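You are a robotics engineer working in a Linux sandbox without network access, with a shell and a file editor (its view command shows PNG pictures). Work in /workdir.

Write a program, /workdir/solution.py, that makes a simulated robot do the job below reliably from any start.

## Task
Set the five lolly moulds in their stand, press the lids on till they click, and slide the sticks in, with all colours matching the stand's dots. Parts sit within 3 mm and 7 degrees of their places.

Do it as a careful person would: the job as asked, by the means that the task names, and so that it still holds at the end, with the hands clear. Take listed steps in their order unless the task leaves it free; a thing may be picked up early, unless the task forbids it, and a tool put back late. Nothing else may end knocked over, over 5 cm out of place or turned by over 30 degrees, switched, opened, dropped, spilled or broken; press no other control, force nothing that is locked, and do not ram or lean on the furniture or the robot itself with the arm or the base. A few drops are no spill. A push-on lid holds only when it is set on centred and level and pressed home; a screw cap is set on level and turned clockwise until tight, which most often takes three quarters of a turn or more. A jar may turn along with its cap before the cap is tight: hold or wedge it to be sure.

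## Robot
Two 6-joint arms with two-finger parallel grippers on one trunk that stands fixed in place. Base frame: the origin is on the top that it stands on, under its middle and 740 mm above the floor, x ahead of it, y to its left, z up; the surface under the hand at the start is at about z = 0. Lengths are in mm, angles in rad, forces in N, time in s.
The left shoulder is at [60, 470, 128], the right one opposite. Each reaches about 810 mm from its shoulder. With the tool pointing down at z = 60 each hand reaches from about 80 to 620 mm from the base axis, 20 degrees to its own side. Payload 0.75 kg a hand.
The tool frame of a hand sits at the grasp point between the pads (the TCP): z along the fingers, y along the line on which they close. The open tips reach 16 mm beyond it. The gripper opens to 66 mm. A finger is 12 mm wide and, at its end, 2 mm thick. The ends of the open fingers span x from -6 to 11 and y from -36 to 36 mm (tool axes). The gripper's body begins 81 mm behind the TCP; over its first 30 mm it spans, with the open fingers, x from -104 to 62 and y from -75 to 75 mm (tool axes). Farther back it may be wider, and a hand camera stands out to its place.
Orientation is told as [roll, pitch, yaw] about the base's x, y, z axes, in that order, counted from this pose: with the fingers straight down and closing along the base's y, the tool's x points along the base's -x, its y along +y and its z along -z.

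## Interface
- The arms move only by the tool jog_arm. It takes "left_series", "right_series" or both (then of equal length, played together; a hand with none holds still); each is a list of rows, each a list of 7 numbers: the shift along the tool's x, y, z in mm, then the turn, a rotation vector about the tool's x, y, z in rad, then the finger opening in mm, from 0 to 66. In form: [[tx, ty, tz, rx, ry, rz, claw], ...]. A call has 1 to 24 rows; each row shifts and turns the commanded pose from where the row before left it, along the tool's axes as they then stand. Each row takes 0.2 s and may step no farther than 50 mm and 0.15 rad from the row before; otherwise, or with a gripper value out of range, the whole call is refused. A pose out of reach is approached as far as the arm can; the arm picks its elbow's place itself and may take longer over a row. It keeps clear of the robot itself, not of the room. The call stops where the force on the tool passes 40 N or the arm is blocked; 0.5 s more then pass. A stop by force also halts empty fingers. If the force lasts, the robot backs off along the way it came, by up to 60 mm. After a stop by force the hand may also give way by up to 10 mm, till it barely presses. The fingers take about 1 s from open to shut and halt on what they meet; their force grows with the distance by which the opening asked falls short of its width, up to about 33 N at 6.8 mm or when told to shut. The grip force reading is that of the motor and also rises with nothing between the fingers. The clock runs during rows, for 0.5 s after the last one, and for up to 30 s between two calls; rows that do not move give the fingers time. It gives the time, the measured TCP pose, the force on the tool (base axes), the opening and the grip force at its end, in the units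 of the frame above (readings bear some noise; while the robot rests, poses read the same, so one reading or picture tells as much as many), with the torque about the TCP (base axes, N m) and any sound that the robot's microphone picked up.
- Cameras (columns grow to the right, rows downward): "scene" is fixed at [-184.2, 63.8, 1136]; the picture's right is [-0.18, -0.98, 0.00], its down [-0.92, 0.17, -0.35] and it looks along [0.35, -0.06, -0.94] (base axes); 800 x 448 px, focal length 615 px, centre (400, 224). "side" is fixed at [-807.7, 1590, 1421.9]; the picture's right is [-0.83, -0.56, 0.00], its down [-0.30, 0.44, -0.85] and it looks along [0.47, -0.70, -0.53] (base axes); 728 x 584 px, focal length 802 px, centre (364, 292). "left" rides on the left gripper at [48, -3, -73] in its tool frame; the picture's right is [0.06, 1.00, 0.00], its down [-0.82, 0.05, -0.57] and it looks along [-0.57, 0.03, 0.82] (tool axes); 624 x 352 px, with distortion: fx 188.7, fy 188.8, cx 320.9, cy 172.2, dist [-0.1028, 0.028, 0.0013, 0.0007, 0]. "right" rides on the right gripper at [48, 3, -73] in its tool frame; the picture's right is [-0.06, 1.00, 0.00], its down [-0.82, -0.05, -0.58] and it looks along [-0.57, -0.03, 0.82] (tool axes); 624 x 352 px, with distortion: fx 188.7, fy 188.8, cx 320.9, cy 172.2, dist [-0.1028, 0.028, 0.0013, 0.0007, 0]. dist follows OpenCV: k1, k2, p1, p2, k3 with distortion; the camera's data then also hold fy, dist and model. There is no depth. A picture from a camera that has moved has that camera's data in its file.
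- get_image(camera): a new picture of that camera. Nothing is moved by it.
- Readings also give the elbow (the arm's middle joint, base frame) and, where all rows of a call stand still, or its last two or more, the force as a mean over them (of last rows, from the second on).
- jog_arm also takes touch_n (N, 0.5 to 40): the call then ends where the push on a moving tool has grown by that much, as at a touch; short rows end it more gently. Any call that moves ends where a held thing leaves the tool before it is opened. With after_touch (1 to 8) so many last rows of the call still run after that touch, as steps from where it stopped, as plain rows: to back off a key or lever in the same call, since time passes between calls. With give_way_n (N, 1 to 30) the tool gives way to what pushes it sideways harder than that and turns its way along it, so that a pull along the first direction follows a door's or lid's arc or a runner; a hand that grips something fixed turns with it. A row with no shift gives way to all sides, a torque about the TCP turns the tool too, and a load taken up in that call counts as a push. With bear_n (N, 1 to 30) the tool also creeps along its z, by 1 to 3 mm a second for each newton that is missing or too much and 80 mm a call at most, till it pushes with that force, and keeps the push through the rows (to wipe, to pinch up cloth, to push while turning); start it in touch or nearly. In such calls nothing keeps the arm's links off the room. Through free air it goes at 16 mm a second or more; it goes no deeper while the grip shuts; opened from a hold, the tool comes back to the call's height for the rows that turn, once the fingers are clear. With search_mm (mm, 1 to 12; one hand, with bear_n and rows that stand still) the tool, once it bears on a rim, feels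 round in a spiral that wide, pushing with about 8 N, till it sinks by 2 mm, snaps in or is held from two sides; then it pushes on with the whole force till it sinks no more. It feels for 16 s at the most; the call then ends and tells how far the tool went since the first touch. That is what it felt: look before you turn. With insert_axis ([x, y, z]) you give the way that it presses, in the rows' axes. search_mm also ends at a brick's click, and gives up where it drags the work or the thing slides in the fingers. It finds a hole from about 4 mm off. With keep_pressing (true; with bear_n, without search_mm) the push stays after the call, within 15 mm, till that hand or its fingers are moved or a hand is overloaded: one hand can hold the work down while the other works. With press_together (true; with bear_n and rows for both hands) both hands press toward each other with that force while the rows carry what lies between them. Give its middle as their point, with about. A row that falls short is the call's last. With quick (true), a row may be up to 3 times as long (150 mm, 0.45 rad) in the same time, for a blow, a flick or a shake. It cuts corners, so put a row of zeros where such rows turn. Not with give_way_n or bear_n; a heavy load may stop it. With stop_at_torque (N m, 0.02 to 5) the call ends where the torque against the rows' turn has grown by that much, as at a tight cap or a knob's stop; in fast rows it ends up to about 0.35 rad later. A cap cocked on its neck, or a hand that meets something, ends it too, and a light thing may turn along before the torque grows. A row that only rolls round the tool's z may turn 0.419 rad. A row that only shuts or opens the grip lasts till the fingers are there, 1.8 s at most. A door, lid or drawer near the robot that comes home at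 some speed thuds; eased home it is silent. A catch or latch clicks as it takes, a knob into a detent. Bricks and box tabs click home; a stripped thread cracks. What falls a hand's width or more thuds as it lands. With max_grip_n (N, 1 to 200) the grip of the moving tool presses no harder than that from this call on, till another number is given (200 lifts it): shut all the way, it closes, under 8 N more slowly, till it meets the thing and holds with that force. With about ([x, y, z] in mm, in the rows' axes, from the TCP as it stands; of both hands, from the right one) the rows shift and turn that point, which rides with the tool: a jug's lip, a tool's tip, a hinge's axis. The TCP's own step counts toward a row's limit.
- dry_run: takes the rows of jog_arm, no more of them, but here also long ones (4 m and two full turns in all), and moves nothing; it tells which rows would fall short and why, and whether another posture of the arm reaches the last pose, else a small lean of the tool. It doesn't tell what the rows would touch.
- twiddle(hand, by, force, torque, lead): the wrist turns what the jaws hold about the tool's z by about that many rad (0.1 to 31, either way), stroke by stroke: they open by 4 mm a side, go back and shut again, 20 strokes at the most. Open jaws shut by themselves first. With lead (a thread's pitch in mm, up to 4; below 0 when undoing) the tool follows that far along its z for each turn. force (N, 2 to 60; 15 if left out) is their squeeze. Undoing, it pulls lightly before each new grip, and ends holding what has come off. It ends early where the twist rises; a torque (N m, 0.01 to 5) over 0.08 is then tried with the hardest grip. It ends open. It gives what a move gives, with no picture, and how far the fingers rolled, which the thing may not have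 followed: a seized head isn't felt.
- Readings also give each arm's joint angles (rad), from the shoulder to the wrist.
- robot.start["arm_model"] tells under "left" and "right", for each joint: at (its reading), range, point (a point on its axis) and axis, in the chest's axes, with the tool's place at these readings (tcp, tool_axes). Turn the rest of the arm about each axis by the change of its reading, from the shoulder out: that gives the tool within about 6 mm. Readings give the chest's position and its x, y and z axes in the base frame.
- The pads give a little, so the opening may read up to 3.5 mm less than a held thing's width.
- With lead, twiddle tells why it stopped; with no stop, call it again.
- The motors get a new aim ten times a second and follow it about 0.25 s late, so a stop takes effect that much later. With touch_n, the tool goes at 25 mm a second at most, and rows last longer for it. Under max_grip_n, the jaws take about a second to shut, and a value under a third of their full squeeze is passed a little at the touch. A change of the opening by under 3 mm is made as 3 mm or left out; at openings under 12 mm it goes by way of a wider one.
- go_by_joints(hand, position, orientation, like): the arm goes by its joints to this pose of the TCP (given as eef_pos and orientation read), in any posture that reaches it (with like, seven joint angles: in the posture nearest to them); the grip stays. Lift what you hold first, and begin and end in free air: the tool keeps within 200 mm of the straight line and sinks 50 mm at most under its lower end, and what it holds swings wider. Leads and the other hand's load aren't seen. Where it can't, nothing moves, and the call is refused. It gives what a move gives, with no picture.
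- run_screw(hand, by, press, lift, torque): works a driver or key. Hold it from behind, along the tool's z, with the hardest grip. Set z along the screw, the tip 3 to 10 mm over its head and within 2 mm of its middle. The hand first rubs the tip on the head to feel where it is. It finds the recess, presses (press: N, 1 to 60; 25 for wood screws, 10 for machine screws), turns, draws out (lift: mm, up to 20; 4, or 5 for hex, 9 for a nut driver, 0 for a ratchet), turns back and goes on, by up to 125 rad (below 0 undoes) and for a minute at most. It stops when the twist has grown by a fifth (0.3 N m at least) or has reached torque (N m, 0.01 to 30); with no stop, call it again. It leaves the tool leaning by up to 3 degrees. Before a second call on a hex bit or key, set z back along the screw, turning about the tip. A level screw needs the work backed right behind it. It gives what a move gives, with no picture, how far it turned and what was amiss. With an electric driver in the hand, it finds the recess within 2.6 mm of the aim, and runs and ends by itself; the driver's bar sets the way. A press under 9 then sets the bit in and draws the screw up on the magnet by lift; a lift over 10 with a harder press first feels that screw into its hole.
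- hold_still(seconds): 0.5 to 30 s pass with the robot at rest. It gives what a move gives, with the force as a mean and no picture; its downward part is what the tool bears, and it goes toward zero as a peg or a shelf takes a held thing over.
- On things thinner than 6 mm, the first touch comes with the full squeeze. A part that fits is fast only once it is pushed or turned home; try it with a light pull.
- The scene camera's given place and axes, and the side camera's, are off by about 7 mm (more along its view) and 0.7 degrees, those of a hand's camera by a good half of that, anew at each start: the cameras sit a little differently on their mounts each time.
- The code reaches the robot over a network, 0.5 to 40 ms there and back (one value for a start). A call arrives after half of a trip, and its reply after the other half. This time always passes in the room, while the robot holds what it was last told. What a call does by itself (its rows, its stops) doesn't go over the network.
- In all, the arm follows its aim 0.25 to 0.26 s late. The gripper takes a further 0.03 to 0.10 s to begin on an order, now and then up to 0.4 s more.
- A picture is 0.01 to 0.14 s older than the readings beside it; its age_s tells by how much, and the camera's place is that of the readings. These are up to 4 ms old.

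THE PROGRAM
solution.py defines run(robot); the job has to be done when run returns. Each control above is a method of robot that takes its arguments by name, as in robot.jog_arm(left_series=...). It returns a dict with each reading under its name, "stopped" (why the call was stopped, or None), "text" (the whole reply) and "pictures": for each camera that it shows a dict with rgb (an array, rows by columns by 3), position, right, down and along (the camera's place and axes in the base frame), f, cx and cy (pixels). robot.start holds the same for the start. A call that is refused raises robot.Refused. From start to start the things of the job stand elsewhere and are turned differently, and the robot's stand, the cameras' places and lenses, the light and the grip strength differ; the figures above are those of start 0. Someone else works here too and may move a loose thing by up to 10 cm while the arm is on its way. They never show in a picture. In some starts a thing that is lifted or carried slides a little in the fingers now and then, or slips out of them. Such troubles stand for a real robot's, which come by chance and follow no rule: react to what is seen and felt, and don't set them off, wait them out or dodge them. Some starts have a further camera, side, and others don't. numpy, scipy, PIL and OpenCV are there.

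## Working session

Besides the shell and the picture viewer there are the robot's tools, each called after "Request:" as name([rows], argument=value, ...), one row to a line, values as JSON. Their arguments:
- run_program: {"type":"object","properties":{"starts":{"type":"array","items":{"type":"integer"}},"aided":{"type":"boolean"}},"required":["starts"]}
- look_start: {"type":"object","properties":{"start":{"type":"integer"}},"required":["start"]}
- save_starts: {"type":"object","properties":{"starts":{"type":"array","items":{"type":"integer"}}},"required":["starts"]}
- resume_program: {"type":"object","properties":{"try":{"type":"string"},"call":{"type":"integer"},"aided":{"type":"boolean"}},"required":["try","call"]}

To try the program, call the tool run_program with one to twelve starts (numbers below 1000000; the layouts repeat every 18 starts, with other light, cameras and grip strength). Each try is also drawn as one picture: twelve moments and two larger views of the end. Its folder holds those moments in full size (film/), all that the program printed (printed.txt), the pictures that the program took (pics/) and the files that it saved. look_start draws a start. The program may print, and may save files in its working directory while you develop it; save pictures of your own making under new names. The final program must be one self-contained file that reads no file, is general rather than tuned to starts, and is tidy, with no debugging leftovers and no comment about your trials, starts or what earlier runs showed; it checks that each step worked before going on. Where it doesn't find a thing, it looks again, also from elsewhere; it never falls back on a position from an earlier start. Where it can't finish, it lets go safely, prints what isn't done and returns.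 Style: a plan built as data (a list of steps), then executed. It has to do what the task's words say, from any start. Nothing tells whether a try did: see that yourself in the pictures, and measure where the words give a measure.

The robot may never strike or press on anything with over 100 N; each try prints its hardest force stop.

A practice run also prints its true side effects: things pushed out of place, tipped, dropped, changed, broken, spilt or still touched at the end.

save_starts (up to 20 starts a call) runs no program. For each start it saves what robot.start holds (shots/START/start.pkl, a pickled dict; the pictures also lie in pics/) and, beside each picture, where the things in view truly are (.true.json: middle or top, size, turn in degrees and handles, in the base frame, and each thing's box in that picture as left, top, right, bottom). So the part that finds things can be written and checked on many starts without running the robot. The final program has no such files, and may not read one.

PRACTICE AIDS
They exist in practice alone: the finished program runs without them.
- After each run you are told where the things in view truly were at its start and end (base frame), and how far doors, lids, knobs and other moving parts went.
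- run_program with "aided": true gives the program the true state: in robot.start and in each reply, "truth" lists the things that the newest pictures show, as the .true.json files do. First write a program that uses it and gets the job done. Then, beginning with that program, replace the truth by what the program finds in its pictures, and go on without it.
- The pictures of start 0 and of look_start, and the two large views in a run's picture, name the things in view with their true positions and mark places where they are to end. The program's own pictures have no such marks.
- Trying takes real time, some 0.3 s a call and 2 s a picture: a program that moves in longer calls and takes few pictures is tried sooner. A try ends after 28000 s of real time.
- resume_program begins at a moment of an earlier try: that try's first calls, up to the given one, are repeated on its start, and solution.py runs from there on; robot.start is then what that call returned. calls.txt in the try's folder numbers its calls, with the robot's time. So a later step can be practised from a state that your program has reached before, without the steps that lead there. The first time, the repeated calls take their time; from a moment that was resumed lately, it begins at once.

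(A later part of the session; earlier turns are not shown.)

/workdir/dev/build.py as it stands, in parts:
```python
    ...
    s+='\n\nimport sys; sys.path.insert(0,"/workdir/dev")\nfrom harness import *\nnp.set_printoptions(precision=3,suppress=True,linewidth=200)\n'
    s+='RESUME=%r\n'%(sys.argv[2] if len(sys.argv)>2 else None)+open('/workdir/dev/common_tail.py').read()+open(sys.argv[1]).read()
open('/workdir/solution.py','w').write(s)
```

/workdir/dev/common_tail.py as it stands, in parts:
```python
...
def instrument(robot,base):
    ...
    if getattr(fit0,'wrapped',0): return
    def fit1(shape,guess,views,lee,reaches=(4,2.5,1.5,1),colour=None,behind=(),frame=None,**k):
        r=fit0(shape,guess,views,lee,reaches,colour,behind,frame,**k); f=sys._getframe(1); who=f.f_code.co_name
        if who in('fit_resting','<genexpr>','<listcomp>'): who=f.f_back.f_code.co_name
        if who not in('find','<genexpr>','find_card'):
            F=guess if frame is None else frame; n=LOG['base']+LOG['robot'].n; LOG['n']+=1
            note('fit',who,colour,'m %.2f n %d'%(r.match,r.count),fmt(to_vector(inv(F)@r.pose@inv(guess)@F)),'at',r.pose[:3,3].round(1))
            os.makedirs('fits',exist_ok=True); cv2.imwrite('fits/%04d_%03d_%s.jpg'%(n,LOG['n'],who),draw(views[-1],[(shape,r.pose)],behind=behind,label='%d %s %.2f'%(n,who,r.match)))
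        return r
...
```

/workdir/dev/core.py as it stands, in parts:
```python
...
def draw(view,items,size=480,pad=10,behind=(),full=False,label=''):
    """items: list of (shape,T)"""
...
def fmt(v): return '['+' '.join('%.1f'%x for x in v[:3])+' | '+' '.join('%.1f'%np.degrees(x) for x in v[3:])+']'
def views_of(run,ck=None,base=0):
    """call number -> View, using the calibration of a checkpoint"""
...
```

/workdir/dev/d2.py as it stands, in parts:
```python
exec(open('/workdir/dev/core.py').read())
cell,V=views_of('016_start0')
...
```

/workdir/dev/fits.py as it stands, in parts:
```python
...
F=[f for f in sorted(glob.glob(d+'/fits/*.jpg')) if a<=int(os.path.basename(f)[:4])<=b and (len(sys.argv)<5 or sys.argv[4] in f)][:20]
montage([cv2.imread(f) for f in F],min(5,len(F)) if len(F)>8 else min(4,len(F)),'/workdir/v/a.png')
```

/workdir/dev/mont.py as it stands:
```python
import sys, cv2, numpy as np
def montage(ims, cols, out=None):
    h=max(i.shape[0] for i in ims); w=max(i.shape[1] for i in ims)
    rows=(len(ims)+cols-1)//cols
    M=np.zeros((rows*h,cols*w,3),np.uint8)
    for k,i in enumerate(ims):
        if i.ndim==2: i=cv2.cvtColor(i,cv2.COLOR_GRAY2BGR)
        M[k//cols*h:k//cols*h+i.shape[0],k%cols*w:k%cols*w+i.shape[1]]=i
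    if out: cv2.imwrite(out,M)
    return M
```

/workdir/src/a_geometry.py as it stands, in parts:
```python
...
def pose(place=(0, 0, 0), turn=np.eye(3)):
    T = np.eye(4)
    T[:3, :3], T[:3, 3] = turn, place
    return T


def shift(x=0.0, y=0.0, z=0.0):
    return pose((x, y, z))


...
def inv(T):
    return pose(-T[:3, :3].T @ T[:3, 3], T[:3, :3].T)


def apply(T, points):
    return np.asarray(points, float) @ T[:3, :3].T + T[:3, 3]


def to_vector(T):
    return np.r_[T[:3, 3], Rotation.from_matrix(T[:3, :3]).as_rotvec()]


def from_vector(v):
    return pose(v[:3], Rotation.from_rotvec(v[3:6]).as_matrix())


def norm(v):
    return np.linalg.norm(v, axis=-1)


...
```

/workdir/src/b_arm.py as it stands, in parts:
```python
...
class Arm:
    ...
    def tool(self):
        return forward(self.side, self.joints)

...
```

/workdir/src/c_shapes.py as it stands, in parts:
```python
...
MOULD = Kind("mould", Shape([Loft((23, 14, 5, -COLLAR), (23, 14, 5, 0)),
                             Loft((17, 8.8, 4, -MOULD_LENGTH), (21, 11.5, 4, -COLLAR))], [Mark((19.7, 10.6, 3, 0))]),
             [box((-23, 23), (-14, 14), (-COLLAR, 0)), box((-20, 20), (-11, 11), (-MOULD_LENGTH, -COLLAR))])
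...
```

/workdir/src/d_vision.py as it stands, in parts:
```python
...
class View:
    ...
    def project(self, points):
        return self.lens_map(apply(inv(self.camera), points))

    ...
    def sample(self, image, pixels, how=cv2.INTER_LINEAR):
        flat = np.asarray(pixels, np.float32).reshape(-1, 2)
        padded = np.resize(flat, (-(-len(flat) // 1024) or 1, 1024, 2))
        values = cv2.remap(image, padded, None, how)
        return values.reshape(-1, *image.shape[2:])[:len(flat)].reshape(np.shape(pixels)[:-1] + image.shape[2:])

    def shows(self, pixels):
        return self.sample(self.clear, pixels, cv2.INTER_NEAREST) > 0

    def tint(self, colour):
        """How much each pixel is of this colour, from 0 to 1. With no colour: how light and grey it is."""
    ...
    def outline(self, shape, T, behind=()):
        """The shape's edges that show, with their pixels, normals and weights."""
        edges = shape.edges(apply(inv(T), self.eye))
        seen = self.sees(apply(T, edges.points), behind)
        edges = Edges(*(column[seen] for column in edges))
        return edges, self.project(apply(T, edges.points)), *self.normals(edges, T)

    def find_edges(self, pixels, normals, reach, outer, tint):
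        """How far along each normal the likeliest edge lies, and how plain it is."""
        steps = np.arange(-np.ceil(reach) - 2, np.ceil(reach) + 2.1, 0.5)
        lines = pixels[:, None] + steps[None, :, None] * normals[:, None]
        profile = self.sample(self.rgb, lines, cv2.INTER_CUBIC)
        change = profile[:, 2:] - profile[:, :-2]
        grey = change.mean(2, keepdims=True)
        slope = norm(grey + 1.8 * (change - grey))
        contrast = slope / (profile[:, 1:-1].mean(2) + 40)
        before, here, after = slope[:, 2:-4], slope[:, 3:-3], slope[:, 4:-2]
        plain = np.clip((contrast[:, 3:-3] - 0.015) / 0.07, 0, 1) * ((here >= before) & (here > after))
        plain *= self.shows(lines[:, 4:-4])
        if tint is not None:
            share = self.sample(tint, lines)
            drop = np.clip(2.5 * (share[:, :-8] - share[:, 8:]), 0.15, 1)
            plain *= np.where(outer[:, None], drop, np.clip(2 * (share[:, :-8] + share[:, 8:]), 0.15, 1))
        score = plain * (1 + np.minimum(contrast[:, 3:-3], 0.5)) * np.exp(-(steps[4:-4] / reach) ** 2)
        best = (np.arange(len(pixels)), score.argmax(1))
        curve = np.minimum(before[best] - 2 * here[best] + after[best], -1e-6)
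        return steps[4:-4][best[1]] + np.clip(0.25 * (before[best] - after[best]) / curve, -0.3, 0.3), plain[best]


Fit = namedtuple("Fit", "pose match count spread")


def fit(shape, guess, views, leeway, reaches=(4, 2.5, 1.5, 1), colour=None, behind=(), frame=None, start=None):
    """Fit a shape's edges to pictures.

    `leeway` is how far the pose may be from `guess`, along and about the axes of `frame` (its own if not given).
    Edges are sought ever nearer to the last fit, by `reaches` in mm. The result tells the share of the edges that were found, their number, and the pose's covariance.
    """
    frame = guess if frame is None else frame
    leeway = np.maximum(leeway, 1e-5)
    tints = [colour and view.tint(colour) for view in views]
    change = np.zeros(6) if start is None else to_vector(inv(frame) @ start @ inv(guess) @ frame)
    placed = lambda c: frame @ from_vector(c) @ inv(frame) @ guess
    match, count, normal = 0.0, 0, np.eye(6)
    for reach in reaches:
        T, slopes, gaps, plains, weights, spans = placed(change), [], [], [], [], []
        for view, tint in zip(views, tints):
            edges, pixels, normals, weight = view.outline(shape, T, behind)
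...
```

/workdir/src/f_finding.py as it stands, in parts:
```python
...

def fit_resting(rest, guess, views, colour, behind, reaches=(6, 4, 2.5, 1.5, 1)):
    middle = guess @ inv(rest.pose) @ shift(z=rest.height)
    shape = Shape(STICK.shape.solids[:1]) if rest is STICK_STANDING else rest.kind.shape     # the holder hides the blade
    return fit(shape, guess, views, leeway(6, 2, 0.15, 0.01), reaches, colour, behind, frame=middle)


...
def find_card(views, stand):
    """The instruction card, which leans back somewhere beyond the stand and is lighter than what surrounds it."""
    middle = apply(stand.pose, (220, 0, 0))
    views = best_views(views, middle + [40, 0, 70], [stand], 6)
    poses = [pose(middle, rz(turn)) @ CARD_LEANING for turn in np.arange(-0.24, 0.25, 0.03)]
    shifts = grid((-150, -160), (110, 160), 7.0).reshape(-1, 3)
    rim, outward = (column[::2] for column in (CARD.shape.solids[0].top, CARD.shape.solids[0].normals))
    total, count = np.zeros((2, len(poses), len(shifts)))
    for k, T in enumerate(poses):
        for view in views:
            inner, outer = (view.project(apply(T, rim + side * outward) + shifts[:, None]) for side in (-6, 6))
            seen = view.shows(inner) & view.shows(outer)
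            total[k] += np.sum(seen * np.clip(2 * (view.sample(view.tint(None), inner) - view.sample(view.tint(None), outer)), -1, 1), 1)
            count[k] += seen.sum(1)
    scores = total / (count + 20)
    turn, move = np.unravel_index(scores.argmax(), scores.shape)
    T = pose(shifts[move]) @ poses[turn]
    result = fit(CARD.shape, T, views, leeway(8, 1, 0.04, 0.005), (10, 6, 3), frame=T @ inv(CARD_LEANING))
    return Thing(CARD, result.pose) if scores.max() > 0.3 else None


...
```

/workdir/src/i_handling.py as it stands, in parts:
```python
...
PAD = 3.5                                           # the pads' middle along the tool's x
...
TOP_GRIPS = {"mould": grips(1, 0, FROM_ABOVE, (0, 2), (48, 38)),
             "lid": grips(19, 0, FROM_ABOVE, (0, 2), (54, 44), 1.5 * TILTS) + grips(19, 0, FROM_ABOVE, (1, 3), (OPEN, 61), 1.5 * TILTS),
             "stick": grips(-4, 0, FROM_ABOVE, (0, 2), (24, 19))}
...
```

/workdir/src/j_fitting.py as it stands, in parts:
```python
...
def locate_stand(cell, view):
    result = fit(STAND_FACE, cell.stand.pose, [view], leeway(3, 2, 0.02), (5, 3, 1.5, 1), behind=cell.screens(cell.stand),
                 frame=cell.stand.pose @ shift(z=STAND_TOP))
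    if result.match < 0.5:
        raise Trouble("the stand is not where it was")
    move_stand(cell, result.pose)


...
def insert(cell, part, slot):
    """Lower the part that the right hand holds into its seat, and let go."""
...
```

```bash
cd /workdir && cut -c1-220 runs/017_start2/log.txt | head -120
```

```text
64 == ckpt set_mould 0 t=72
66 fit locate None m 1.00 n 188 [0.3 0.3 -0.4 | 0.1 0.0 0.3] at [264.4  95.5  16. ]
68 fit locate None m 0.98 n 398 [-0.1 0.1 -0.0 | -0.1 0.1 -0.0] at [264.3  95.7  15.9]
69 settle left 0 [0.0 0.1 -1.9 | -0.1 -0.1 0.0]
70 grip left 0 {'max_grip_n': 18.0} -> 38.0 16.3 None
73 fit check_hold None m 0.82 n 232 [0.0 0.5 -0.2 | -0.3 0.2 -0.1] at [261.8  48.6 165.8]
76 fit hand_over None m 0.46 n 182 [-0.6 -0.1 -7.0 | 1.2 0.0 0.7] at [265.7  51.5 160.8]
78 settle right 1 [0.3 0.3 1.4 | 0.1 -0.2 0.0]
79 grip right 0 {'max_grip_n': 18.0} -> 27.2 15.2 None
80 grip left 58.0 {} -> 58.0 0.1 None
85 fit check_hold None m 0.82 n 172 [0.8 -3.2 -0.6 | 0.2 1.1 0.3] at [354.2 -69.  205. ]
85 fit locate_stand None m 0.96 n 553 [1.7 -0.5 -1.1 | -0.0 -0.0 -0.1] at [ 309.2 -166.4   -1.1]
91 settle right 4 [0.4 -2.6 2.3 | 0.8 0.1 0.1]
94 grip right 35.0 {} -> 35.1 0.0 None
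96 fit locate_stand None m 0.98 n 486 [0.2 1.3 0.8 | -0.0 -0.0 0.0] at [ 309.4 -165.1   -0.4]
96 fit locate_seated None m 0.92 n 137 [0.3 0.2 -0.2 | -0.0 -0.0 -0.3] at [310.  -64.9  98.5]
96 == ckpt set_mould 1 t=118
99 fit locate None m 0.92 n 240 [-0.0 0.7 0.0 | 0.1 0.0 -0.0] at [142.8  68.5  15.2]
101 fit locate None m 0.93 n 487 [0.1 -0.1 0.3 | 0.0 -0.0 0.0] at [142.8  68.4  15.5]
102 settle left 0 [0.6 1.0 -0.8 | 0.1 0.1 -0.1]
103 grip left 0 {'max_grip_n': 18.0} -> 38.0 15.6 None
106 fit check_hold None m 0.89 n 230 [-0.1 1.1 0.1 | -0.0 -0.1 -0.1] at [260.3  47.6 164.9]
109 fit hand_over None m 0.48 n 190 [-2.7 -0.0 -6.0 | 1.0 -1.0 -0.2] at [262.7  52.  160.6]
110 settle right 0 [-0.8 0.5 -0.7 | -0.3 0.2 0.2]
111 grip right 0 {'max_grip_n': 18.0} -> 27.2 15.9 None
112 grip left 58.0 {} -> 58.0 0.1 None
117 fit check_hold None m 0.44 n 169 [0.6 -0.5 0.6 | 2.9 2.3 0.1] at [ 355.9 -117.   203.4]
117 TROUBLE the mould is not seen in the fingers
119 == ckpt recovered
121 fit check_hold None m 0.44 n 169 [0.9 -0.3 0.6 | 2.7 2.1 -0.1] at [ 354.5 -115.6  208.8]
121 TROUBLE the mould is not seen in the fingers
123 == ckpt recovered
125 fit check_hold None m 0.46 n 170 [0.7 -0.4 0.7 | 2.7 2.3 -0.0] at [ 355.5 -114.3  208.6]
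125 fit locate_stand None m 0.95 n 460 [-0.8 -1.0 -0.4 | -0.0 -0.0 -0.1] at [ 308.6 -166.1   -0.7]
128 settle right 1 [-0.4 -0.7 1.4 | -0.2 0.1 -0.0]
131 grip right 35.2 {} -> 34.8 0.0 None
133 fit locate_stand None m 0.95 n 408 [-0.0 0.9 0.3 | -0.0 -0.0 0.0] at [ 308.6 -165.2   -0.5]
133 fit locate_seated None m 0.91 n 137 [-0.8 -0.7 0.2 | -0.0 -0.1 0.3] at [ 308.  -115.9   98.7]
133 == ckpt set_mould 2 t=168
136 fit locate None m 1.00 n 188 [0.3 -0.0 0.6 | -0.0 0.0 -0.0] at [171.  213.4  16.2]
138 fit locate None m 1.00 n 381 [-0.0 0.0 0.1 | 0.0 0.0 -0.0] at [171.  213.4  16.3]
139 settle left 0 [-1.5 0.3 0.4 | 0.1 -0.1 -0.4]
140 grip left 0 {'max_grip_n': 18.0} -> 37.8 15.6 None
143 fit check_hold None m 0.92 n 175 [0.2 0.2 -0.2 | -0.3 0.1 -0.1] at [262.9  48.3 160.8]
146 fit hand_over None m 0.58 n 186 [-2.9 -0.0 -6.7 | 0.4 -0.2 0.1] at [265.5  53.2 156.1]
149 settle right 2 [0.5 0.5 0.8 | 0.3 0.4 0.0]
150 grip right 0 {'max_grip_n': 18.0} -> 27.4 16.0 None
151 grip left 57.8 {} -> 57.9 0.1 None
156 fit check_hold None m 0.46 n 172 [2.3 -0.8 -1.2 | 2.7 2.6 -0.2] at [ 353.4 -163.9  209.5]
156 fit locate_stand None m 0.96 n 410 [-1.0 -0.9 -0.3 | 0.0 -0.0 -0.0] at [ 307.7 -166.1   -0.7]
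159 settle right 1 [-0.0 -0.4 1.1 | 0.0 0.2 0.2]
162 grip right 35.4 {} -> 35.1 0.0 None
164 fit locate_stand None m 0.97 n 334 [0.1 1.1 0.4 | 0.0 -0.0 0.0] at [ 307.8 -165.1   -0.4]
164 fit locate_seated None m 0.92 n 137 [-0.8 0.5 0.1 | 0.0 -0.0 -0.1] at [ 307.  -164.5   98.7]
164 == ckpt set_mould 3 t=213
167 fit locate None m 0.90 n 155 [0.3 -0.2 0.5 | -0.1 0.0 -0.1] at [347.5 227.   17.1]
169 fit locate None m 0.92 n 311 [0.1 -0.1 0.4 | -0.1 0.0 -0.1] at [347.7 226.9  17.4]
171 settle left 1 [0.1 -0.6 0.5 | 0.1 -0.4 -0.3]
172 grip left 0 {'max_grip_n': 18.0} -> 38.0 15.4 None
175 fit check_hold None m 0.81 n 234 [0.4 -0.9 0.5 | -0.2 0.1 0.4] at [262.6  47.3 163.3]
178 fit hand_over None m 0.62 n 188 [-2.6 3.4 -5.3 | -1.4 0.1 0.2] at [266.7  52.6 162. ]
179 settle right 0 [-0.8 0.6 0.6 | -0.2 -0.1 -0.1]
180 grip right 0 {'max_grip_n': 18.0} -> 27.0 18.7 None
181 grip left 58.0 {} -> 57.9 0.0 None
186 fit check_hold None m 0.51 n 171 [2.4 -1.3 -4.3 | 0.3 2.9 -0.6] at [ 351.3 -216.2  213.6]
186 fit locate_stand None m 0.95 n 297 [-0.7 -0.9 0.0 | 0.0 -0.0 -0.0] at [ 307.1 -165.9   -0.3]
190 settle right 2 [0.0 -0.3 -0.7 | 0.0 0.2 -0.0]
192 TROUBLE the mould did not go all the way in
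195 == ckpt recovered
197 fit check_hold None m 0.55 n 174 [0.3 -0.0 -0.7 | -0.2 0.8 -0.1] at [ 351.9 -216.8  209.6]
197 fit locate_stand None m 0.95 n 259 [0.0 -0.6 0.0 | 0.0 -0.0 0.0] at [ 307.1 -166.5   -0.3]
201 settle right 2 [0.4 0.1 0.0 | -0.2 -0.5 -0.1]
203 TROUBLE the mould did not go all the way in
206 == ckpt recovered
208 fit check_hold None m 0.54 n 176 [0.4 0.2 -1.0 | -0.1 1.1 0.1] at [ 350.2 -216.2  210. ]
208 fit locate_stand None m 0.97 n 255 [-0.2 0.4 0.3 | 0.0 -0.0 -0.0] at [ 306.8 -166.2    0. ]
214 settle right 4 [0.7 0.6 -0.1 | -0.2 0.4 -0.2]
216 TROUBLE the mould did not go all the way in
219 == ckpt recovered
221 fit check_hold None m 0.56 n 177 [-0.6 -0.3 2.6 | -0.1 1.0 0.1] at [ 354.4 -216.   208.7]
221 fit locate_stand None m 0.98 n 246 [0.0 -0.1 -0.2 | 0.0 -0.0 0.0] at [ 306.9 -166.2   -0.2]
224 settle right 1 [-0.2 0.0 0.1 | -0.1 0.3 -0.2]
226 TROUBLE the mould did not go all the way in
229 == ckpt recovered
231 fit check_hold None m 0.58 n 176 [1.4 0.3 0.4 | 0.2 -0.6 0.3] at [ 350.2 -216.2  211.5]
231 fit locate_stand None m 0.98 n 244 [0.2 -0.3 -0.2 | -0.0 -0.0 -0.0] at [ 307.1 -166.5   -0.4]
237 settle right 4 [-1.0 -0.2 -1.6 | 0.5 -0.2 -0.1]
239 TROUBLE the mould did not go all the way in
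242 == ckpt recovered
```

```bash
cd /workdir && cat > dev/u1.py <<'E'
exec(open('/workdir/dev/core.py').read())
ims=[]
for run,ns in (('017_start2',(76,85,117,186)),('017_start0',None),('017_start10',None),('017_start11',None)):
    cell,V=views_of(run)
    L=[l.split() for l in open('/workdir/runs/%s/log.txt'%run)]
    if ns is None:
        ns=[int(l[0]) for l in L if l[1]=='fit' and l[2] in('hand_over','check_hold') and V[int(l[0])].side=='right'][:4]
    for n in ns:
        v=V[n]; im=cv2.resize(v.raw[90:330,190:430,::-1],None,fx=1.6,fy=1.6,interpolation=cv2.INTER_CUBIC); cv2.putText(im,'%s %d'%(run,n),(4,14),0,.5,(0,0,255),1); ims.append(im)
montage(ims,4,'/workdir/v/a.png')
E
python3 dev/u1.py
```

```text
(no output)
```

View /workdir/v/a.png

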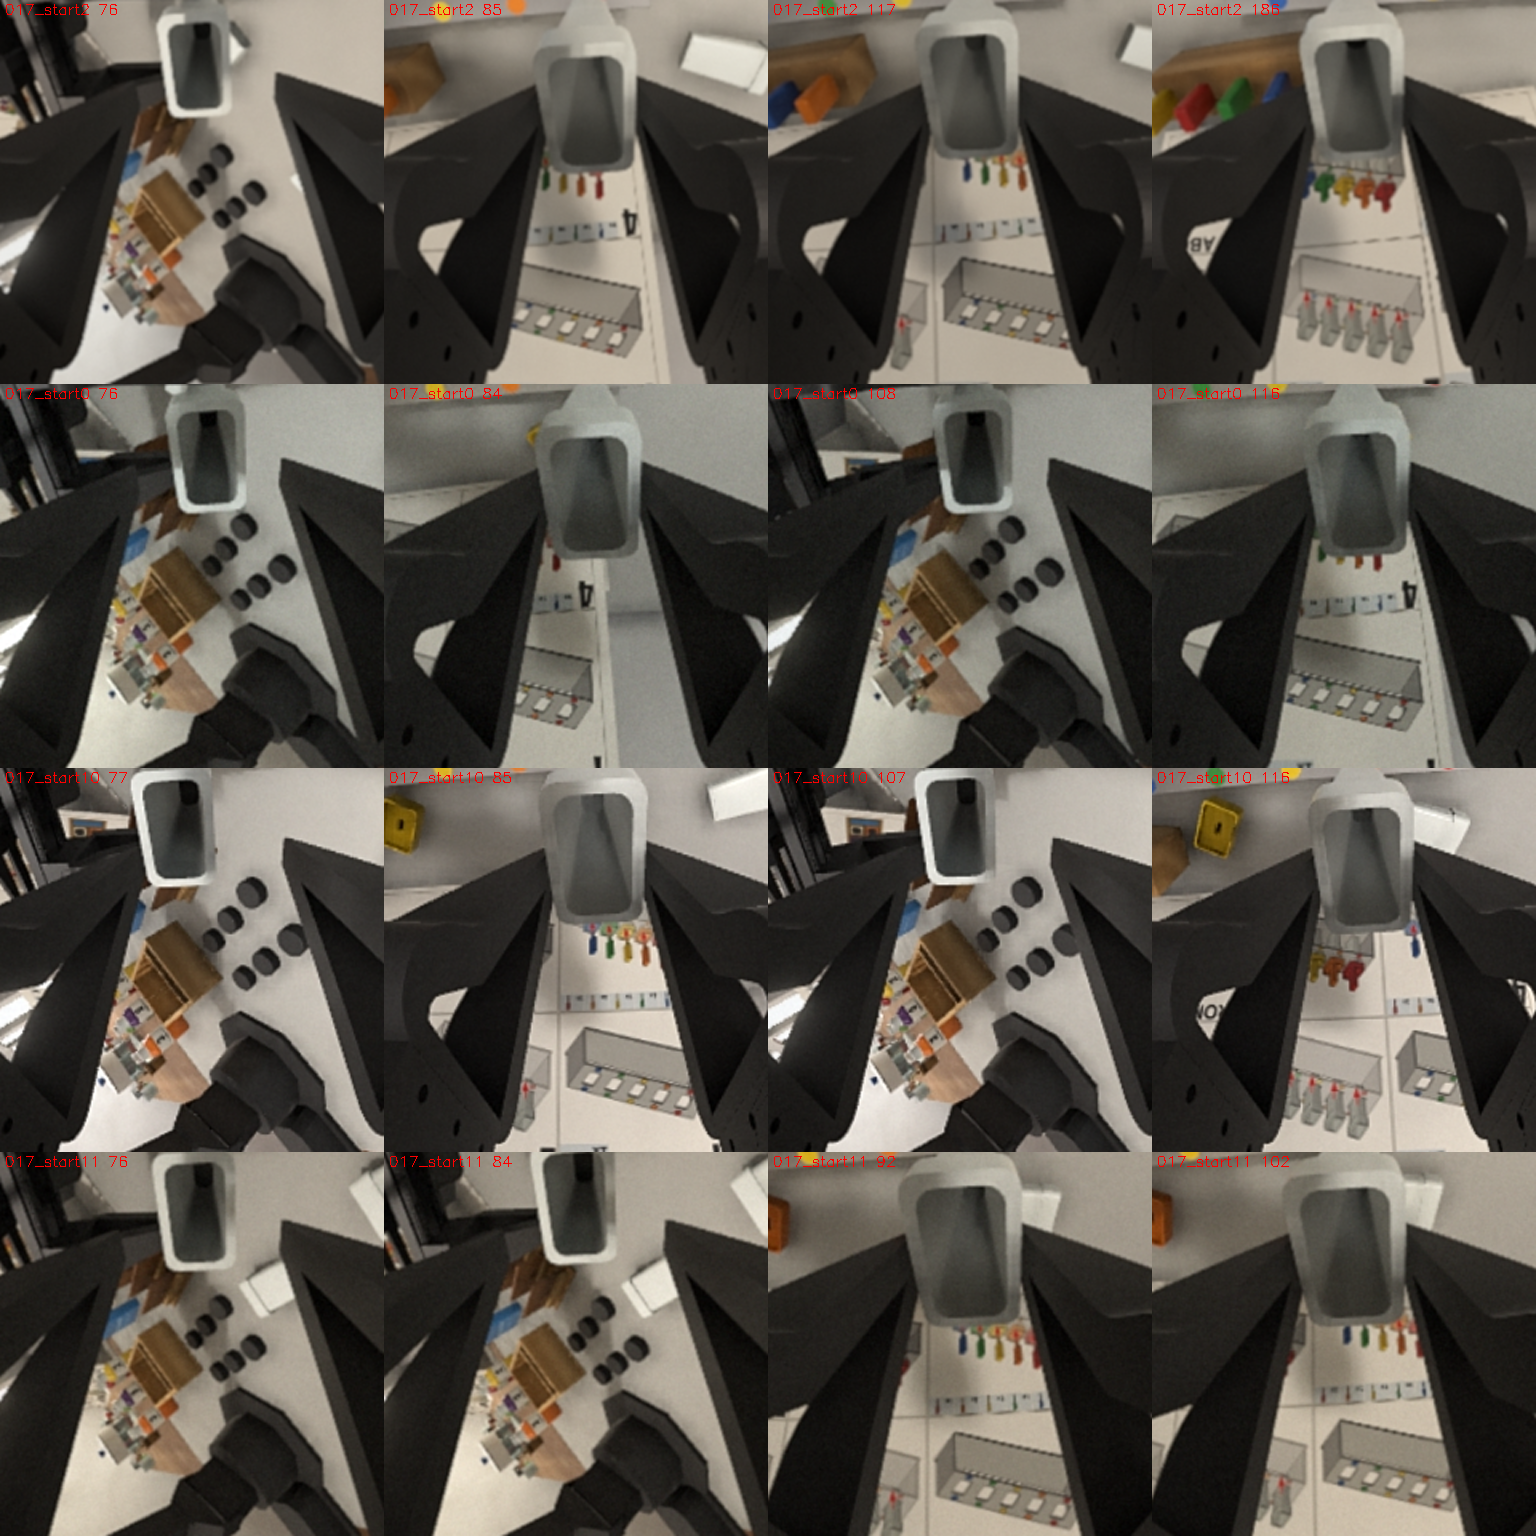

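```bash
cd /workdir && cat > dev/u2.py <<'E'
import cv2,glob,sys,os
sys.path.insert(0,'/workdir/dev')
from mont import montage
F=[]
for run,ns in (('017_start2',(76,85,117,186,109)),('017_start0',(76,84,108,116,84)),('017_start10',(77,85,107,116,74)),('017_start11',(76,84,92,102,73))):
    for n in ns: F+=[f for f in sorted(glob.glob('/workdir/runs/%s/fits/%04d_*'%(run,n))) if 'stand' not in f][:1]
montage([cv2.imread(f) for f in F],5,'/workdir/v/a.png')
E
python3 dev/u2.py; for r in 0 10 11; do echo $r; grep -E "hand_over|check_hold|TROUBLE" runs/017_start$r/log.txt | head -14 | cut -c1-150; done
```

```text
0
73 fit check_hold None m 0.92 n 134 [-0.0 -1.3 0.1 | -0.4 0.0 -0.2] at [262.2  45.3 163.3]
76 fit hand_over None m 0.85 n 188 [-0.0 0.5 -0.4 | 0.1 -0.5 0.5] at [262.7  45.6 163.4]
84 fit check_hold None m 0.86 n 168 [-0.2 -1.9 0.8 | -0.4 0.0 -0.0] at [ 347.1 -122.5  210. ]
105 fit check_hold None m 0.91 n 230 [0.2 -2.7 -0.3 | 0.1 -0.2 0.6] at [262.4  45.4 163.9]
108 fit hand_over None m 0.81 n 188 [0.8 0.8 -0.8 | -0.5 -0.2 0.1] at [263.8  45.3 163.9]
116 fit check_hold None m 0.80 n 169 [0.2 -0.6 0.1 | 0.4 0.6 0.2] at [ 346.4 -171.6  209.1]
134 fit check_hold None m 0.90 n 131 [-0.2 1.0 0.3 | -0.2 0.3 -0.1] at [261.5  49.3 161.9]
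137 fit hand_over None m 0.80 n 186 [1.3 -0.3 -1.5 | -0.2 -0.2 0.5] at [262.9  48.6 160.7]
147 fit check_hold None m 0.83 n 170 [0.1 -0.9 -0.4 | 0.4 0.6 -0.0] at [ 344.7 -223.4  207.7]
164 fit check_hold None m 0.89 n 131 [0.3 -2.0 0.3 | -0.1 0.2 0.3] at [261.7  46.4 165.6]
167 fit hand_over None m 0.82 n 188 [-0.1 0.4 -0.4 | -0.0 -0.6 0.1] at [262.2  46.7 165.6]
174 fit check_hold None m 0.84 n 168 [-0.3 -1.6 0.6 | -0.1 0.1 -0.0] at [ 343.8 -274.   208.9]
194 fit check_hold None m 0.80 n 231 [-0.2 -0.7 -0.0 | -0.4 -0.4 -0.1] at [264.8  44.3 170.3]
197 fit hand_over None m 0.81 n 188 [-0.7 1.1 -0.3 | 0.2 -0.8 0.4] at [265.2  45.4 170.9]
10
74 fit check_hold None m 0.91 n 130 [0.9 -1.7 -0.1 | -0.2 0.4 0.3] at [263.6  46.  165.8]
77 fit hand_over None m 0.53 n 186 [1.9 2.6 0.1 | -0.1 0.3 0.0] at [266.1  45.2 167.8]
85 fit check_hold None m 0.48 n 169 [0.7 0.3 0.7 | 3.4 2.6 -0.2] at [ 349.9 -167.9  208.4]
104 fit check_hold None m 0.87 n 157 [0.1 -3.0 -0.6 | 0.4 -0.3 0.5] at [262.1  46.3 164.2]
107 fit hand_over None m 0.48 n 182 [0.9 2.7 0.4 | -0.8 0.5 -0.8] at [263.9  46.3 166.4]
116 fit check_hold None m 0.50 n 171 [1.3 -1.3 -1.3 | 3.6 2.0 0.4] at [ 349.7 -221.5  208.2]
124 TROUBLE the mould did not go all the way in
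129 fit check_hold None m 0.52 n 171 [-0.1 -0.0 0.5 | 0.5 0.2 0.2] at [ 350.1 -219.1  208.6]
137 TROUBLE the mould did not go all the way in
142 fit check_hold None m 0.50 n 176 [-1.0 -0.1 3.9 | -0.4 0.4 -0.4] at [ 352.  -220.5  206.3]
162 fit check_hold None m 0.92 n 129 [2.1 -2.4 -0.3 | -0.2 0.8 0.6] at [263.   42.8 172.3]
165 fit hand_over None m 0.51 n 180 [0.9 2.8 0.4 | -1.1 0.1 -0.3] at [264.9  42.9 174.6]
174 TROUBLE the mould was not between the fingers
180 fit check_hold None m 0.28 n 131 [-3.3 -0.6 1.3 | 0.2 0.1 0.5] at [262.8  48.4 161.9]
11
73 fit check_hold None m 0.89 n 132 [0.2 -0.7 0.3 | -0.2 -0.1 0.0] at [261.3  47.5 162.9]
76 fit hand_over None m 0.38 n 184 [-4.3 2.0 -13.2 | 0.1 -0.2 0.2] at [268.4  56.8 155.1]
76 TROUBLE the mould is not seen in the other hand
81 fit check_hold None m 0.89 n 132 [0.0 -0.0 -0.1 | -0.0 -0.0 0.0] at [261.   47.5 165.2]
84 fit hand_over None m 0.63 n 175 [0.0 3.8 -6.1 | -0.3 0.5 -0.2] at [267.1  51.  163.6]
92 fit check_hold None m 0.48 n 173 [-0.4 -1.5 -0.2 | 0.2 2.9 -0.3] at [354.7 -71.  205.2]
97 TROUBLE the mould did not go all the way in
102 fit check_hold None m 0.50 n 179 [-0.4 -0.8 0.9 | -0.6 1.4 -0.8] at [354.1 -70.7 206.3]
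125 fit check_hold None m 0.92 n 232 [0.2 2.0 0.2 | 0.0 -0.1 -0.2] at [261.3  48.8 162.9]
128 fit hand_over None m 0.45 n 188 [-1.0 2.2 -6.2 | 0.0 -1.5 -0.6] at [265.9  52.6 160.1]
128 TROUBLE the mould is not seen in the other hand
133 fit check_hold None m 0.94 n 232 [0.0 -0.0 -0.0 | -0.1 0.0 -0.0] at [261.5  47.7 164.2]
136 fit hand_over None m 0.50 n 187 [-1.7 0.9 -6.0 | -0.7 -1.4 -0.3] at [264.9  51.7 160.6]
144 fit check_hold None m 0.46 n 170 [-1.0 -0.2 3.7 | 2.0 2.0 0.4] at [ 355.  -120.2  202.6]
```

View /workdir/v/a.png

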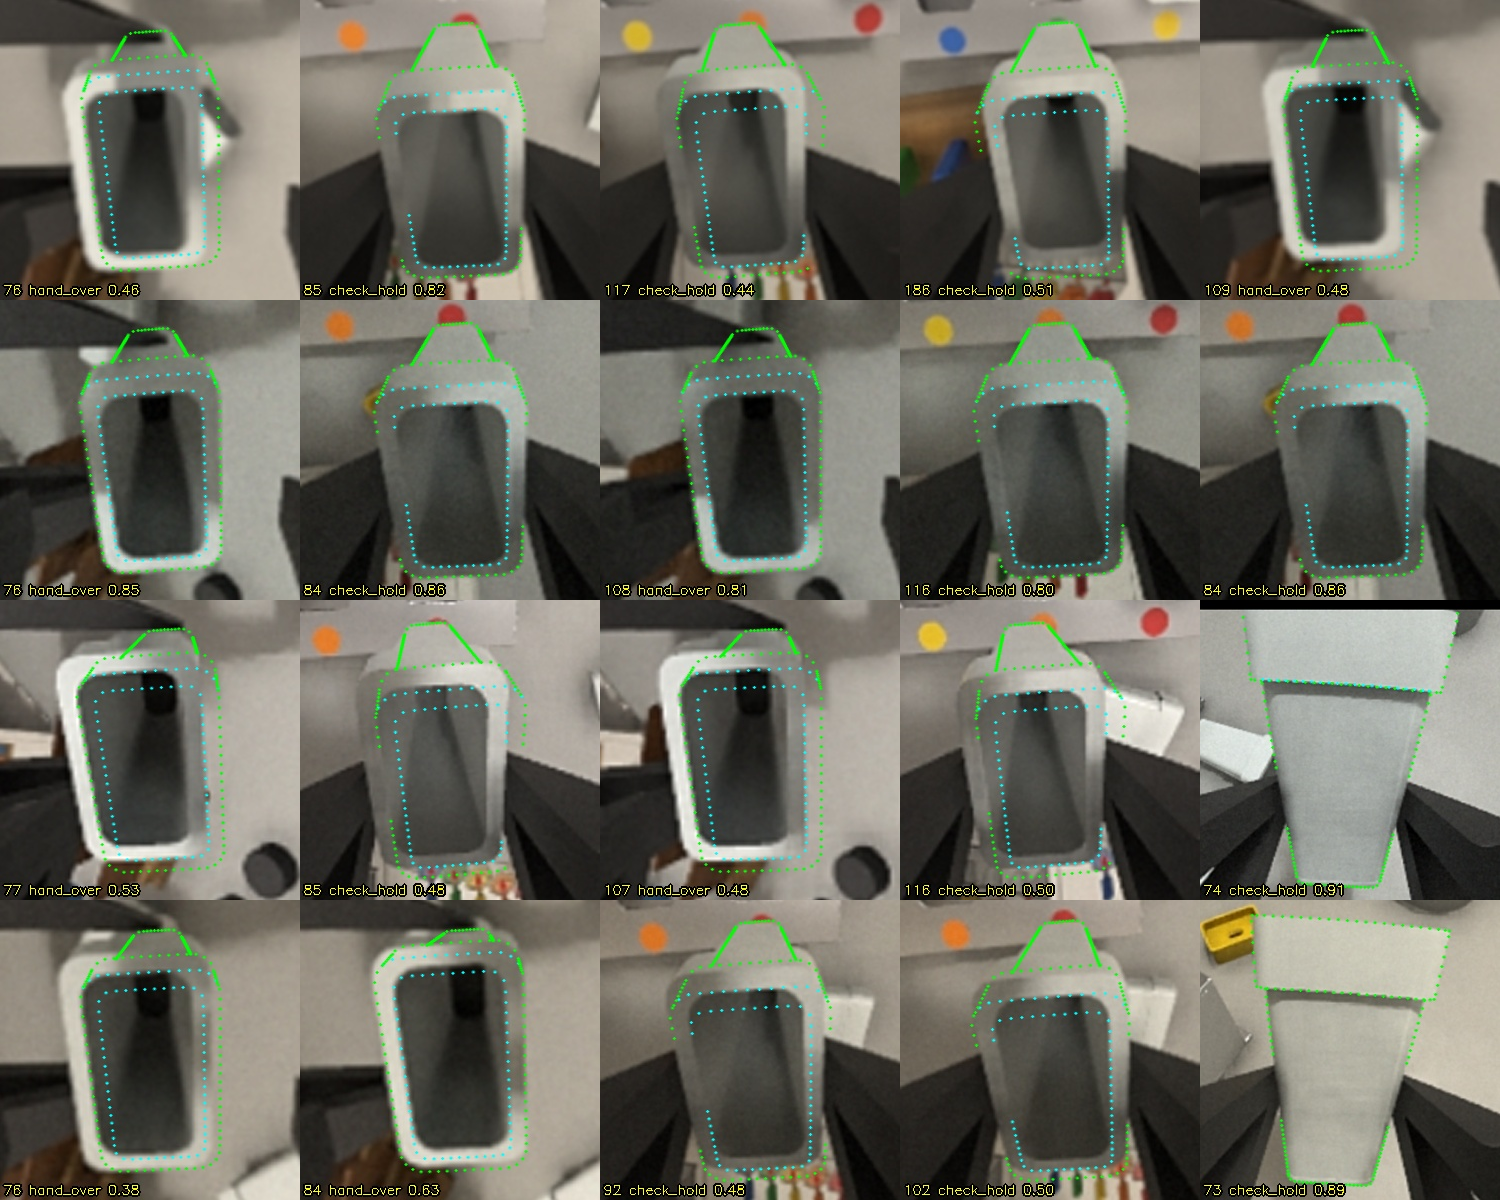

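```bash
cd /workdir && cp -r src /tmp/src_old && python3 - <<'E'
import re
s=open('src/d_vision.py').read()
a=s.index('    def find_edges'); 
new='''    def find_edges(self, pixels, normals, reach, outer, tint):
        """How far along each normal the likeliest few edges lie, and how plain they are."""
        steps = np.arange(-np.ceil(reach) - 2, np.ceil(reach) + 2.1, 0.5)
        lines = pixels[:, None] + steps[None, :, None] * normals[:, None]
        profile = self.sample(self.rgb, lines, cv2.INTER_CUBIC)
        change = profile[:, 2:] - profile[:, :-2]
        grey = change.mean(2, keepdims=True)
        slope = norm(grey + 1.8 * (change - grey))
        contrast = slope / (profile[:, 1:-1].mean(2) + 40)
        before, here, after = slope[:, 2:-4], slope[:, 3:-3], slope[:, 4:-2]
        plain = np.clip((contrast[:, 3:-3] - 0.015) / 0.07, 0, 1) * ((here >= before) & (here > after))
        plain *= self.shows(lines[:, 4:-4])
        if tint is not None:
            share = self.sample(tint, lines)
            drop = np.clip(2.5 * (share[:, :-8] - share[:, 8:]), 0.15, 1)
            plain *= np.where(outer[:, None], drop, np.clip(2 * (share[:, :-8] + share[:, 8:]), 0.15, 1))
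        score = plain * (1 + np.minimum(contrast[:, 3:-3], 0.5)) * np.exp(-0.5 * (steps[4:-4] / reach) ** 2)
        best = (np.arange(len(pixels))[:, None], np.argsort(-score, axis=1)[:, :4])
        curve = np.minimum(before[best] - 2 * here[best] + after[best], -1e-6)
        return steps[4:-4][best[1]] + np.clip(0.25 * (before[best] - after[best]) / curve, -0.3, 0.3), plain[best]


Fit = namedtuple("Fit", "pose match count")


def best_step(slopes, gaps, plains, weights, done, draws):
    """The step, in units of the leeway, that lays the outline on most of the edges found, and the share that it meets.

    It starts from no step and from `draws` random handfuls of edges, and narrows these down while it refines them.
    """
    def solve(trust):
        normal = (slopes.T * trust.sum(2)[:, None]) @ slopes + np.eye(6)
        return np.linalg.solve(normal, ((trust * gaps).sum(2) @ slopes - done)[..., None])[..., 0]

    odds = weights[:, None] * plains
    drawn = np.random.default_rng(0).random((draws, *odds.shape)) < 5 * odds / (odds.sum() + 1e-9)
    steps = np.r_[np.zeros((1, 6)), solve(drawn)]
    for scale, keep in ((3.0, 40), (2.0, 16), (1.5, 8), (1.2, 4), (1.0, 1), (1.0, 1)):
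        trust = odds / (1 + ((gaps - (steps @ slopes.T)[..., None]) / scale) ** 2) ** 2
        merits = trust.max(2).sum(1) / weights.sum() - 0.006 * norm(steps + done) ** 2
        trust = trust[np.argsort(-merits)[:keep]]
        steps = solve(trust * (trust == trust.max(2, keepdims=True)))
    met = np.minimum(2 * plains, 1) * (np.abs(gaps - (slopes @ steps[0])[:, None]) < 1.0)
    return steps[0], weights @ met.max(1) / weights.sum()


def fit(shape, guess, views, leeway, reach, colour=None, behind=(), frame=None):
    """Fit a shape's edges to pictures, seeking them at first within `reach` mm of the guess.

    `leeway` is how far the pose may be from `guess`, along and about the axes of `frame` (its own if not given).
    The result tells the share of the edges that were found, and their number.
    """
    frame = guess if frame is None else frame
    leeway = np.maximum(leeway, 1e-5)
    placed = lambda change: frame @ from_vector(change * leeway) @ inv(frame) @ guess
    change = np.zeros(6)
    for within, draws in ((reach, 300), (reach / 2, 100), (1.5, 0), (1, 0)):
        T, found = placed(change), []
        for view in views:
            edges, pixels, normals, weights = view.outline(shape, T, behind)
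            if len(pixels):
                span = np.clip(within * view.focal[0] / norm(apply(T, edges.points.mean(0)) - view.eye), 1.6, 24)
                moved = [view.project(apply(placed(change + step), edges.points)) for step in np.eye(6) * 0.01]
                slopes = np.stack([np.sum((there - pixels) * normals, 1) for there in moved], 1) * 100
                found.append((slopes, *view.find_edges(pixels, normals, span, edges.outer, colour and view.tint(colour)), weights))
        if not found:
            return Fit(T, 0.0, 0)
        slopes, gaps, plains, weights = map(np.concatenate, zip(*found))
        step, match = best_step(slopes, gaps, plains, weights, change, draws)
        change = change + step
    return Fit(placed(change), match, weights.sum())


def leeway(across, up=0.0, turn=0.0, lean=0.0):
    return np.array([across, across, up, lean, lean, turn])
'''
open('src/d_vision.py','w').write(s[:a]+new)
for f in ('f_finding','i_handling','j_fitting'):
    s=open('src/%s.py'%f).read()
    s=s.replace(', reaches=(6, 4, 2.5, 1.5, 1)):','):').replace('0.01), reaches, colour','0.01), 8, colour').replace('(10, 6, 3)','12').replace('(6, 4, 2.5, 1.5, 1)','8').replace('(5, 3, 1.5, 1)','6').replace('(4, 2.5, 1.5, 1)','4')
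    open('src/%s.py'%f,'w').write(s)
s=open('dev/common_tail.py').read()
s=s.replace("reaches=(4,2.5,1.5,1),colour=None,behind=(),frame=None,**k):","reach,colour=None,behind=(),frame=None):").replace("lee,reaches,colour,behind,frame,**k)","lee,reach,colour,behind,frame)")
open('dev/common_tail.py','w').write(s)
E
grep -n "fit(" src/*.py | cut -c1-200; cat dev/t8.py dev/t9.py
cat > dev/u3.py <<'E'
exec(open('/workdir/dev/core.py').read())
ims=[]
for run in ('017_start2','017_start0','017_start10','017_start11'):
    cell,V=views_of(run)
    L=[l.split() for l in open('/workdir/runs/%s/log.txt'%run)]
    for l in L:
        if l[1]=='fit' and l[2] in('hand_over','check_hold') and l[3]=='None' and V[int(l[0])].side=='right':
            n=int(l[0]); v=V[n]; g=TOP_GRIPS['mould'][0].pose; t=time.time()
            if l[2]=='hand_over': r=fit(MOULD.shape,v.tool@shift(z=32)@g,[v],leeway(3,3,.02,.02),8)
            else: r=fit(MOULD.shape,v.tool@g,[v],[4,1.5,4,.02,.12,.02],8,frame=v.tool@shift(PAD,0,8))
            print(run,n,l[2],l[5],'-> %.2f'%r.match,fmt(to_vector(inv(v.tool)@r.pose@inv(g))),'%.2fs'%(time.time()-t))
            ims.append(draw(v,[(MOULD.shape,r.pose)],200,label='%d %.2f'%(n,r.match)))
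montage(ims[:48],8,'/workdir/v/a.png')
E
python3 dev/u3.py
```

```text
src/d_vision.py:165:def fit(shape, guess, views, leeway, reach, colour=None, behind=(), frame=None):
src/f_finding.py:55:    return fit(shape, guess, views, leeway(6, 2, 0.15, 0.01), 8, colour, behind, frame=middle)
src/f_finding.py:87:    result = fit(CARD.shape, T, views, leeway(8, 1, 0.04, 0.005), 12, frame=T @ inv(CARD_LEANING))
src/f_finding.py:111:    slope, offset = np.polyfit([seat[1] for seat, _ in misses], [top[0] for _, top in misses], 1)
src/i_handling.py:55:    result = fit(part.kind.shape, part.pose, views, leeway(6, 2, 0.15, 0.01), 8, part.colour,
src/i_handling.py:85:    result = fit(part.kind.shape, view.tool @ arm.load.grip, [view], [4, 1, 4, 0.02, 0.12, 0.02], 8,
src/i_handling.py:161:    result = fit(part.kind.shape, giver.tool @ giver.load.grip, [taker.look()], leeway(3, 3, 0.02, 0.02), 8, part.colour)
src/j_fitting.py:26:    result = fit(STAND_FACE, cell.stand.pose, [view], leeway(3, 2, 0.02), 6, behind=cell.screens(cell.stand),
src/j_fitting.py:36:    result = fit(part.kind.shape, seat, [view], leeway(1.5, 1, 0.03, 0.01), 4, part.colour, cell.screens(part))
exec(open('/workdir/dev/core.py').read())
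def err(r,rest,name,TR):
    B=r.pose@inv(rest.pose); c=min((t for t in TR if t['name']==name),key=lambda t:norm(B[:2,3]-t['centre'][:2]))
    a=(np.degrees(heading(B[:3,1]))-c['yaw']+np.degrees(rest.period)/2)%np.degrees(rest.period)-np.degrees(rest.period)/2
    return '%.0f/%.1f/%.0f°/%.2f'%(norm(B[:2,3]-c['centre'][:2]),B[2,3],a,r.match)
for d in surveys():
    D=survey(d); V=D['V'][D['ncal']:]; stand=Thing(STAND,D['stand']); TR=truth(D['start']); t=time.time()
    card=find_card(V,stand); behind=[stand,card]; R=[v for v in V if v.side=='right']; L=[v for v in V if v.side=='left']
    print(D['start'],(card.pose@inv(CARD_LEANING))[:3,3].round(),'M',*[err(r,MOULD_LYING,'lolly mould',TR) for r in find(MOULD_LYING,None,L,behind,most=6)],'t %.1f'%(time.time()-t))
    print('  L',*['+'.join(err(r,LID_UPRIGHT,'mould lid',TR) for r in find(LID_UPRIGHT,c,R,behind,most=2)) or '--' for c in HUES],'t %.1f'%(time.time()-t))
    print('  S',*['+'.join(err(r,STICK_STANDING,'lolly stick',TR) for r in find(STICK_STANDING,c,R,behind,most=2)) or '--' for c in HUES],'t %.1f'%(time.time()-t))
exec(open('/workdir/dev/core.py').read())
for d in surveys():
    D=survey(d); V=D['V'][D['ncal']:]; stand=Thing(STAND,D['stand']); TR=truth(D['start']); t=time.time()
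    card=find_card(V,stand); behind=[stand,card]; R=[v for v in V if v.side=='right']
    h,S=find_sticks(R,behind); ts=[t for t in TR if t['name']=='lolly stick']
    print(D['start'],(h.pose[:2,3]-np.mean([t['centre'][:2] for t in ts],0)).round(1),((np.degrees(heading(h.pose[:3,1]))-ts[0]['yaw']+90)%180-90).round(1),[s.colour[0] for s in sorted(S,key=lambda s:-s.pose[1,3])],'%.1f'%(time.time()-t))
017_start2 76 hand_over 0.46 -> 0.78 [-1.1 -5.0 38.0 | -0.9 -0.6 0.3] 0.03s
017_start2 85 check_hold 0.82 -> 0.83 [0.3 -1.0 -1.3 | -0.0 1.5 0.3] 0.02s
017_start2 109 hand_over 0.48 -> 0.81 [0.4 -5.4 37.1 | -0.7 1.1 0.5] 0.03s
017_start2 117 check_hold 0.44 -> 0.84 [5.1 -1.2 1.7 | -0.3 -0.1 -0.4] 0.02s
017_start2 121 check_hold 0.44 -> 0.83 [5.1 -1.2 1.6 | -0.4 -0.1 -0.4] 0.02s
017_start2 125 check_hold 0.46 -> 0.82 [5.1 -1.1 1.5 | -0.4 -0.1 -0.4] 0.02s
017_start2 146 hand_over 0.58 -> 0.81 [1.0 -5.7 37.1 | -1.1 0.1 0.0] 0.02s
017_start2 156 check_hold 0.46 -> 0.79 [4.0 -0.4 -0.5 | 2.7 0.0 -0.4] 0.02s
017_start2 178 hand_over 0.62 -> 0.80 [-0.2 -5.8 34.7 | -1.1 -0.2 -0.3] 0.02s
017_start2 186 check_hold 0.51 -> 0.80 [4.5 -0.8 0.8 | 0.9 1.3 -0.6] 0.02s
017_start2 197 check_hold 0.55 -> 0.78 [4.5 -0.8 0.6 | 0.7 2.1 -0.8] 0.02s
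017_start2 208 check_hold 0.54 -> 0.80 [4.2 -0.9 0.5 | 0.4 3.5 -0.7] 0.02s
017_start2 221 check_hold 0.56 -> 0.78 [4.1 -0.9 0.4 | 0.4 4.1 -0.8] 0.02s
017_start2 231 check_hold 0.58 -> 0.82 [4.0 -0.9 0.3 | 0.3 4.9 -1.0] 0.02s
017_start0 76 hand_over 0.85 -> 0.84 [-2.4 -0.5 30.0 | 0.1 0.4 -1.0] 0.03s
017_start0 84 check_hold 0.86 -> 0.86 [-0.6 -1.0 -0.7 | -0.5 0.2 0.0] 0.02s
017_start0 108 hand_over 0.81 -> 0.84 [-2.4 -1.1 29.6 | -0.4 0.4 -0.3] 0.03s
017_start0 116 check_hold 0.80 -> 0.81 [0.4 -0.9 -0.6 | 0.4 0.7 0.1] 0.02s
017_start0 137 hand_over 0.80 -> 0.82 [-1.4 0.5 31.0 | -0.2 -0.1 -0.6] 0.03s
017_start0 147 check_hold 0.83 -> 0.84 [-1.3 -0.7 -1.2 | 0.4 0.2 -0.3] 0.02s
017_start0 167 hand_over 0.82 -> 0.84 [-2.6 -0.4 30.2 | 0.4 0.2 -0.5] 0.02s
017_start0 174 check_hold 0.84 -> 0.84 [-0.3 -0.9 -1.3 | -0.1 0.2 0.2] 0.02s
017_start0 197 hand_over 0.81 -> 0.82 [-2.3 -1.3 30.1 | 0.0 0.5 -0.7] 0.03s
017_start0 209 check_hold 0.84 -> 0.85 [-0.6 -1.0 0.5 | -1.2 0.1 -0.2] 0.02s
017_start10 77 hand_over 0.53 -> 0.33 [0.9 -0.2 33.3 | -0.7 1.1 -0.4] 0.03s
017_start10 85 check_hold 0.48 -> 0.85 [6.8 -0.6 0.3 | 1.0 0.7 0.3] 0.02s
017_start10 107 hand_over 0.48 -> 0.81 [4.1 -8.9 30.1 | -0.4 -1.2 0.9] 0.03s
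017_start10 116 check_hold 0.50 -> 0.87 [3.3 -0.7 -0.3 | 1.0 -0.2 0.1] 0.02s
017_start10 129 check_hold 0.52 -> 0.88 [3.3 -0.6 -0.3 | 0.9 -0.1 -0.1] 0.02s
017_start10 142 check_hold 0.50 -> 0.86 [3.3 -0.6 -0.4 | 0.9 -0.1 -0.1] 0.02s
017_start10 165 hand_over 0.51 -> 0.68 [3.9 -9.1 31.0 | -1.5 0.2 0.3] 0.03s
017_start11 76 hand_over 0.38 -> 0.84 [-0.5 -2.9 37.9 | -1.0 -0.5 0.5] 0.03s
017_start11 84 hand_over 0.63 -> 0.88 [3.0 -4.1 37.7 | -0.5 -0.2 0.2] 0.03s
017_start11 92 check_hold 0.48 -> 0.83 [2.7 -1.1 0.7 | -0.6 1.1 -0.4] 0.02s
017_start11 102 check_hold 0.50 -> 0.83 [2.5 -1.1 0.7 | -0.3 2.4 -0.5] 0.02s
017_start11 128 hand_over 0.45 -> 0.82 [1.4 -6.3 36.3 | -0.5 0.5 0.5] 0.03s
017_start11 136 hand_over 0.50 -> 0.83 [1.1 -2.8 38.7 | -0.8 0.7 0.9] 0.03s
017_start11 144 check_hold 0.46 -> 0.83 [4.2 -1.1 -1.2 | -0.1 -0.6 0.4] 0.02s
017_start11 164 hand_over 0.51 -> 0.84 [2.1 -6.1 36.6 | -0.6 -0.1 0.0] 0.03s
017_start11 173 check_hold 0.43 -> 0.76 [3.0 -1.0 -3.9 | 0.2 -0.0 -0.2] 0.02s
017_start11 177 check_hold 0.48 -> 0.78 [3.0 -1.0 -3.9 | 0.2 -0.0 -0.0] 0.02s
017_start11 199 hand_over 0.50 -> 0.84 [1.0 -6.0 35.8 | -0.5 -0.0 0.3] 0.03s
017_start11 209 check_hold 0.44 -> 0.81 [3.0 -1.5 -2.0 | -2.0 0.6 -0.4] 0.02s
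017_start11 213 check_hold 0.44 -> 0.80 [3.0 -1.5 -2.0 | -2.0 0.5 -0.4] 0.02s
017_start11 217 check_hold 0.43 -> 0.78 [3.0 -1.4 -1.9 | -1.9 0.5 -0.4] 0.02s
017_start11 221 check_hold 0.44 -> 0.82 [3.0 -1.5 -2.0 | -2.0 0.4 -0.4] 0.02s
017_start11 225 check_hold 0.43 -> 0.80 [3.0 -1.5 -2.1 | -1.9 0.5 -0.3] 0.02s
```

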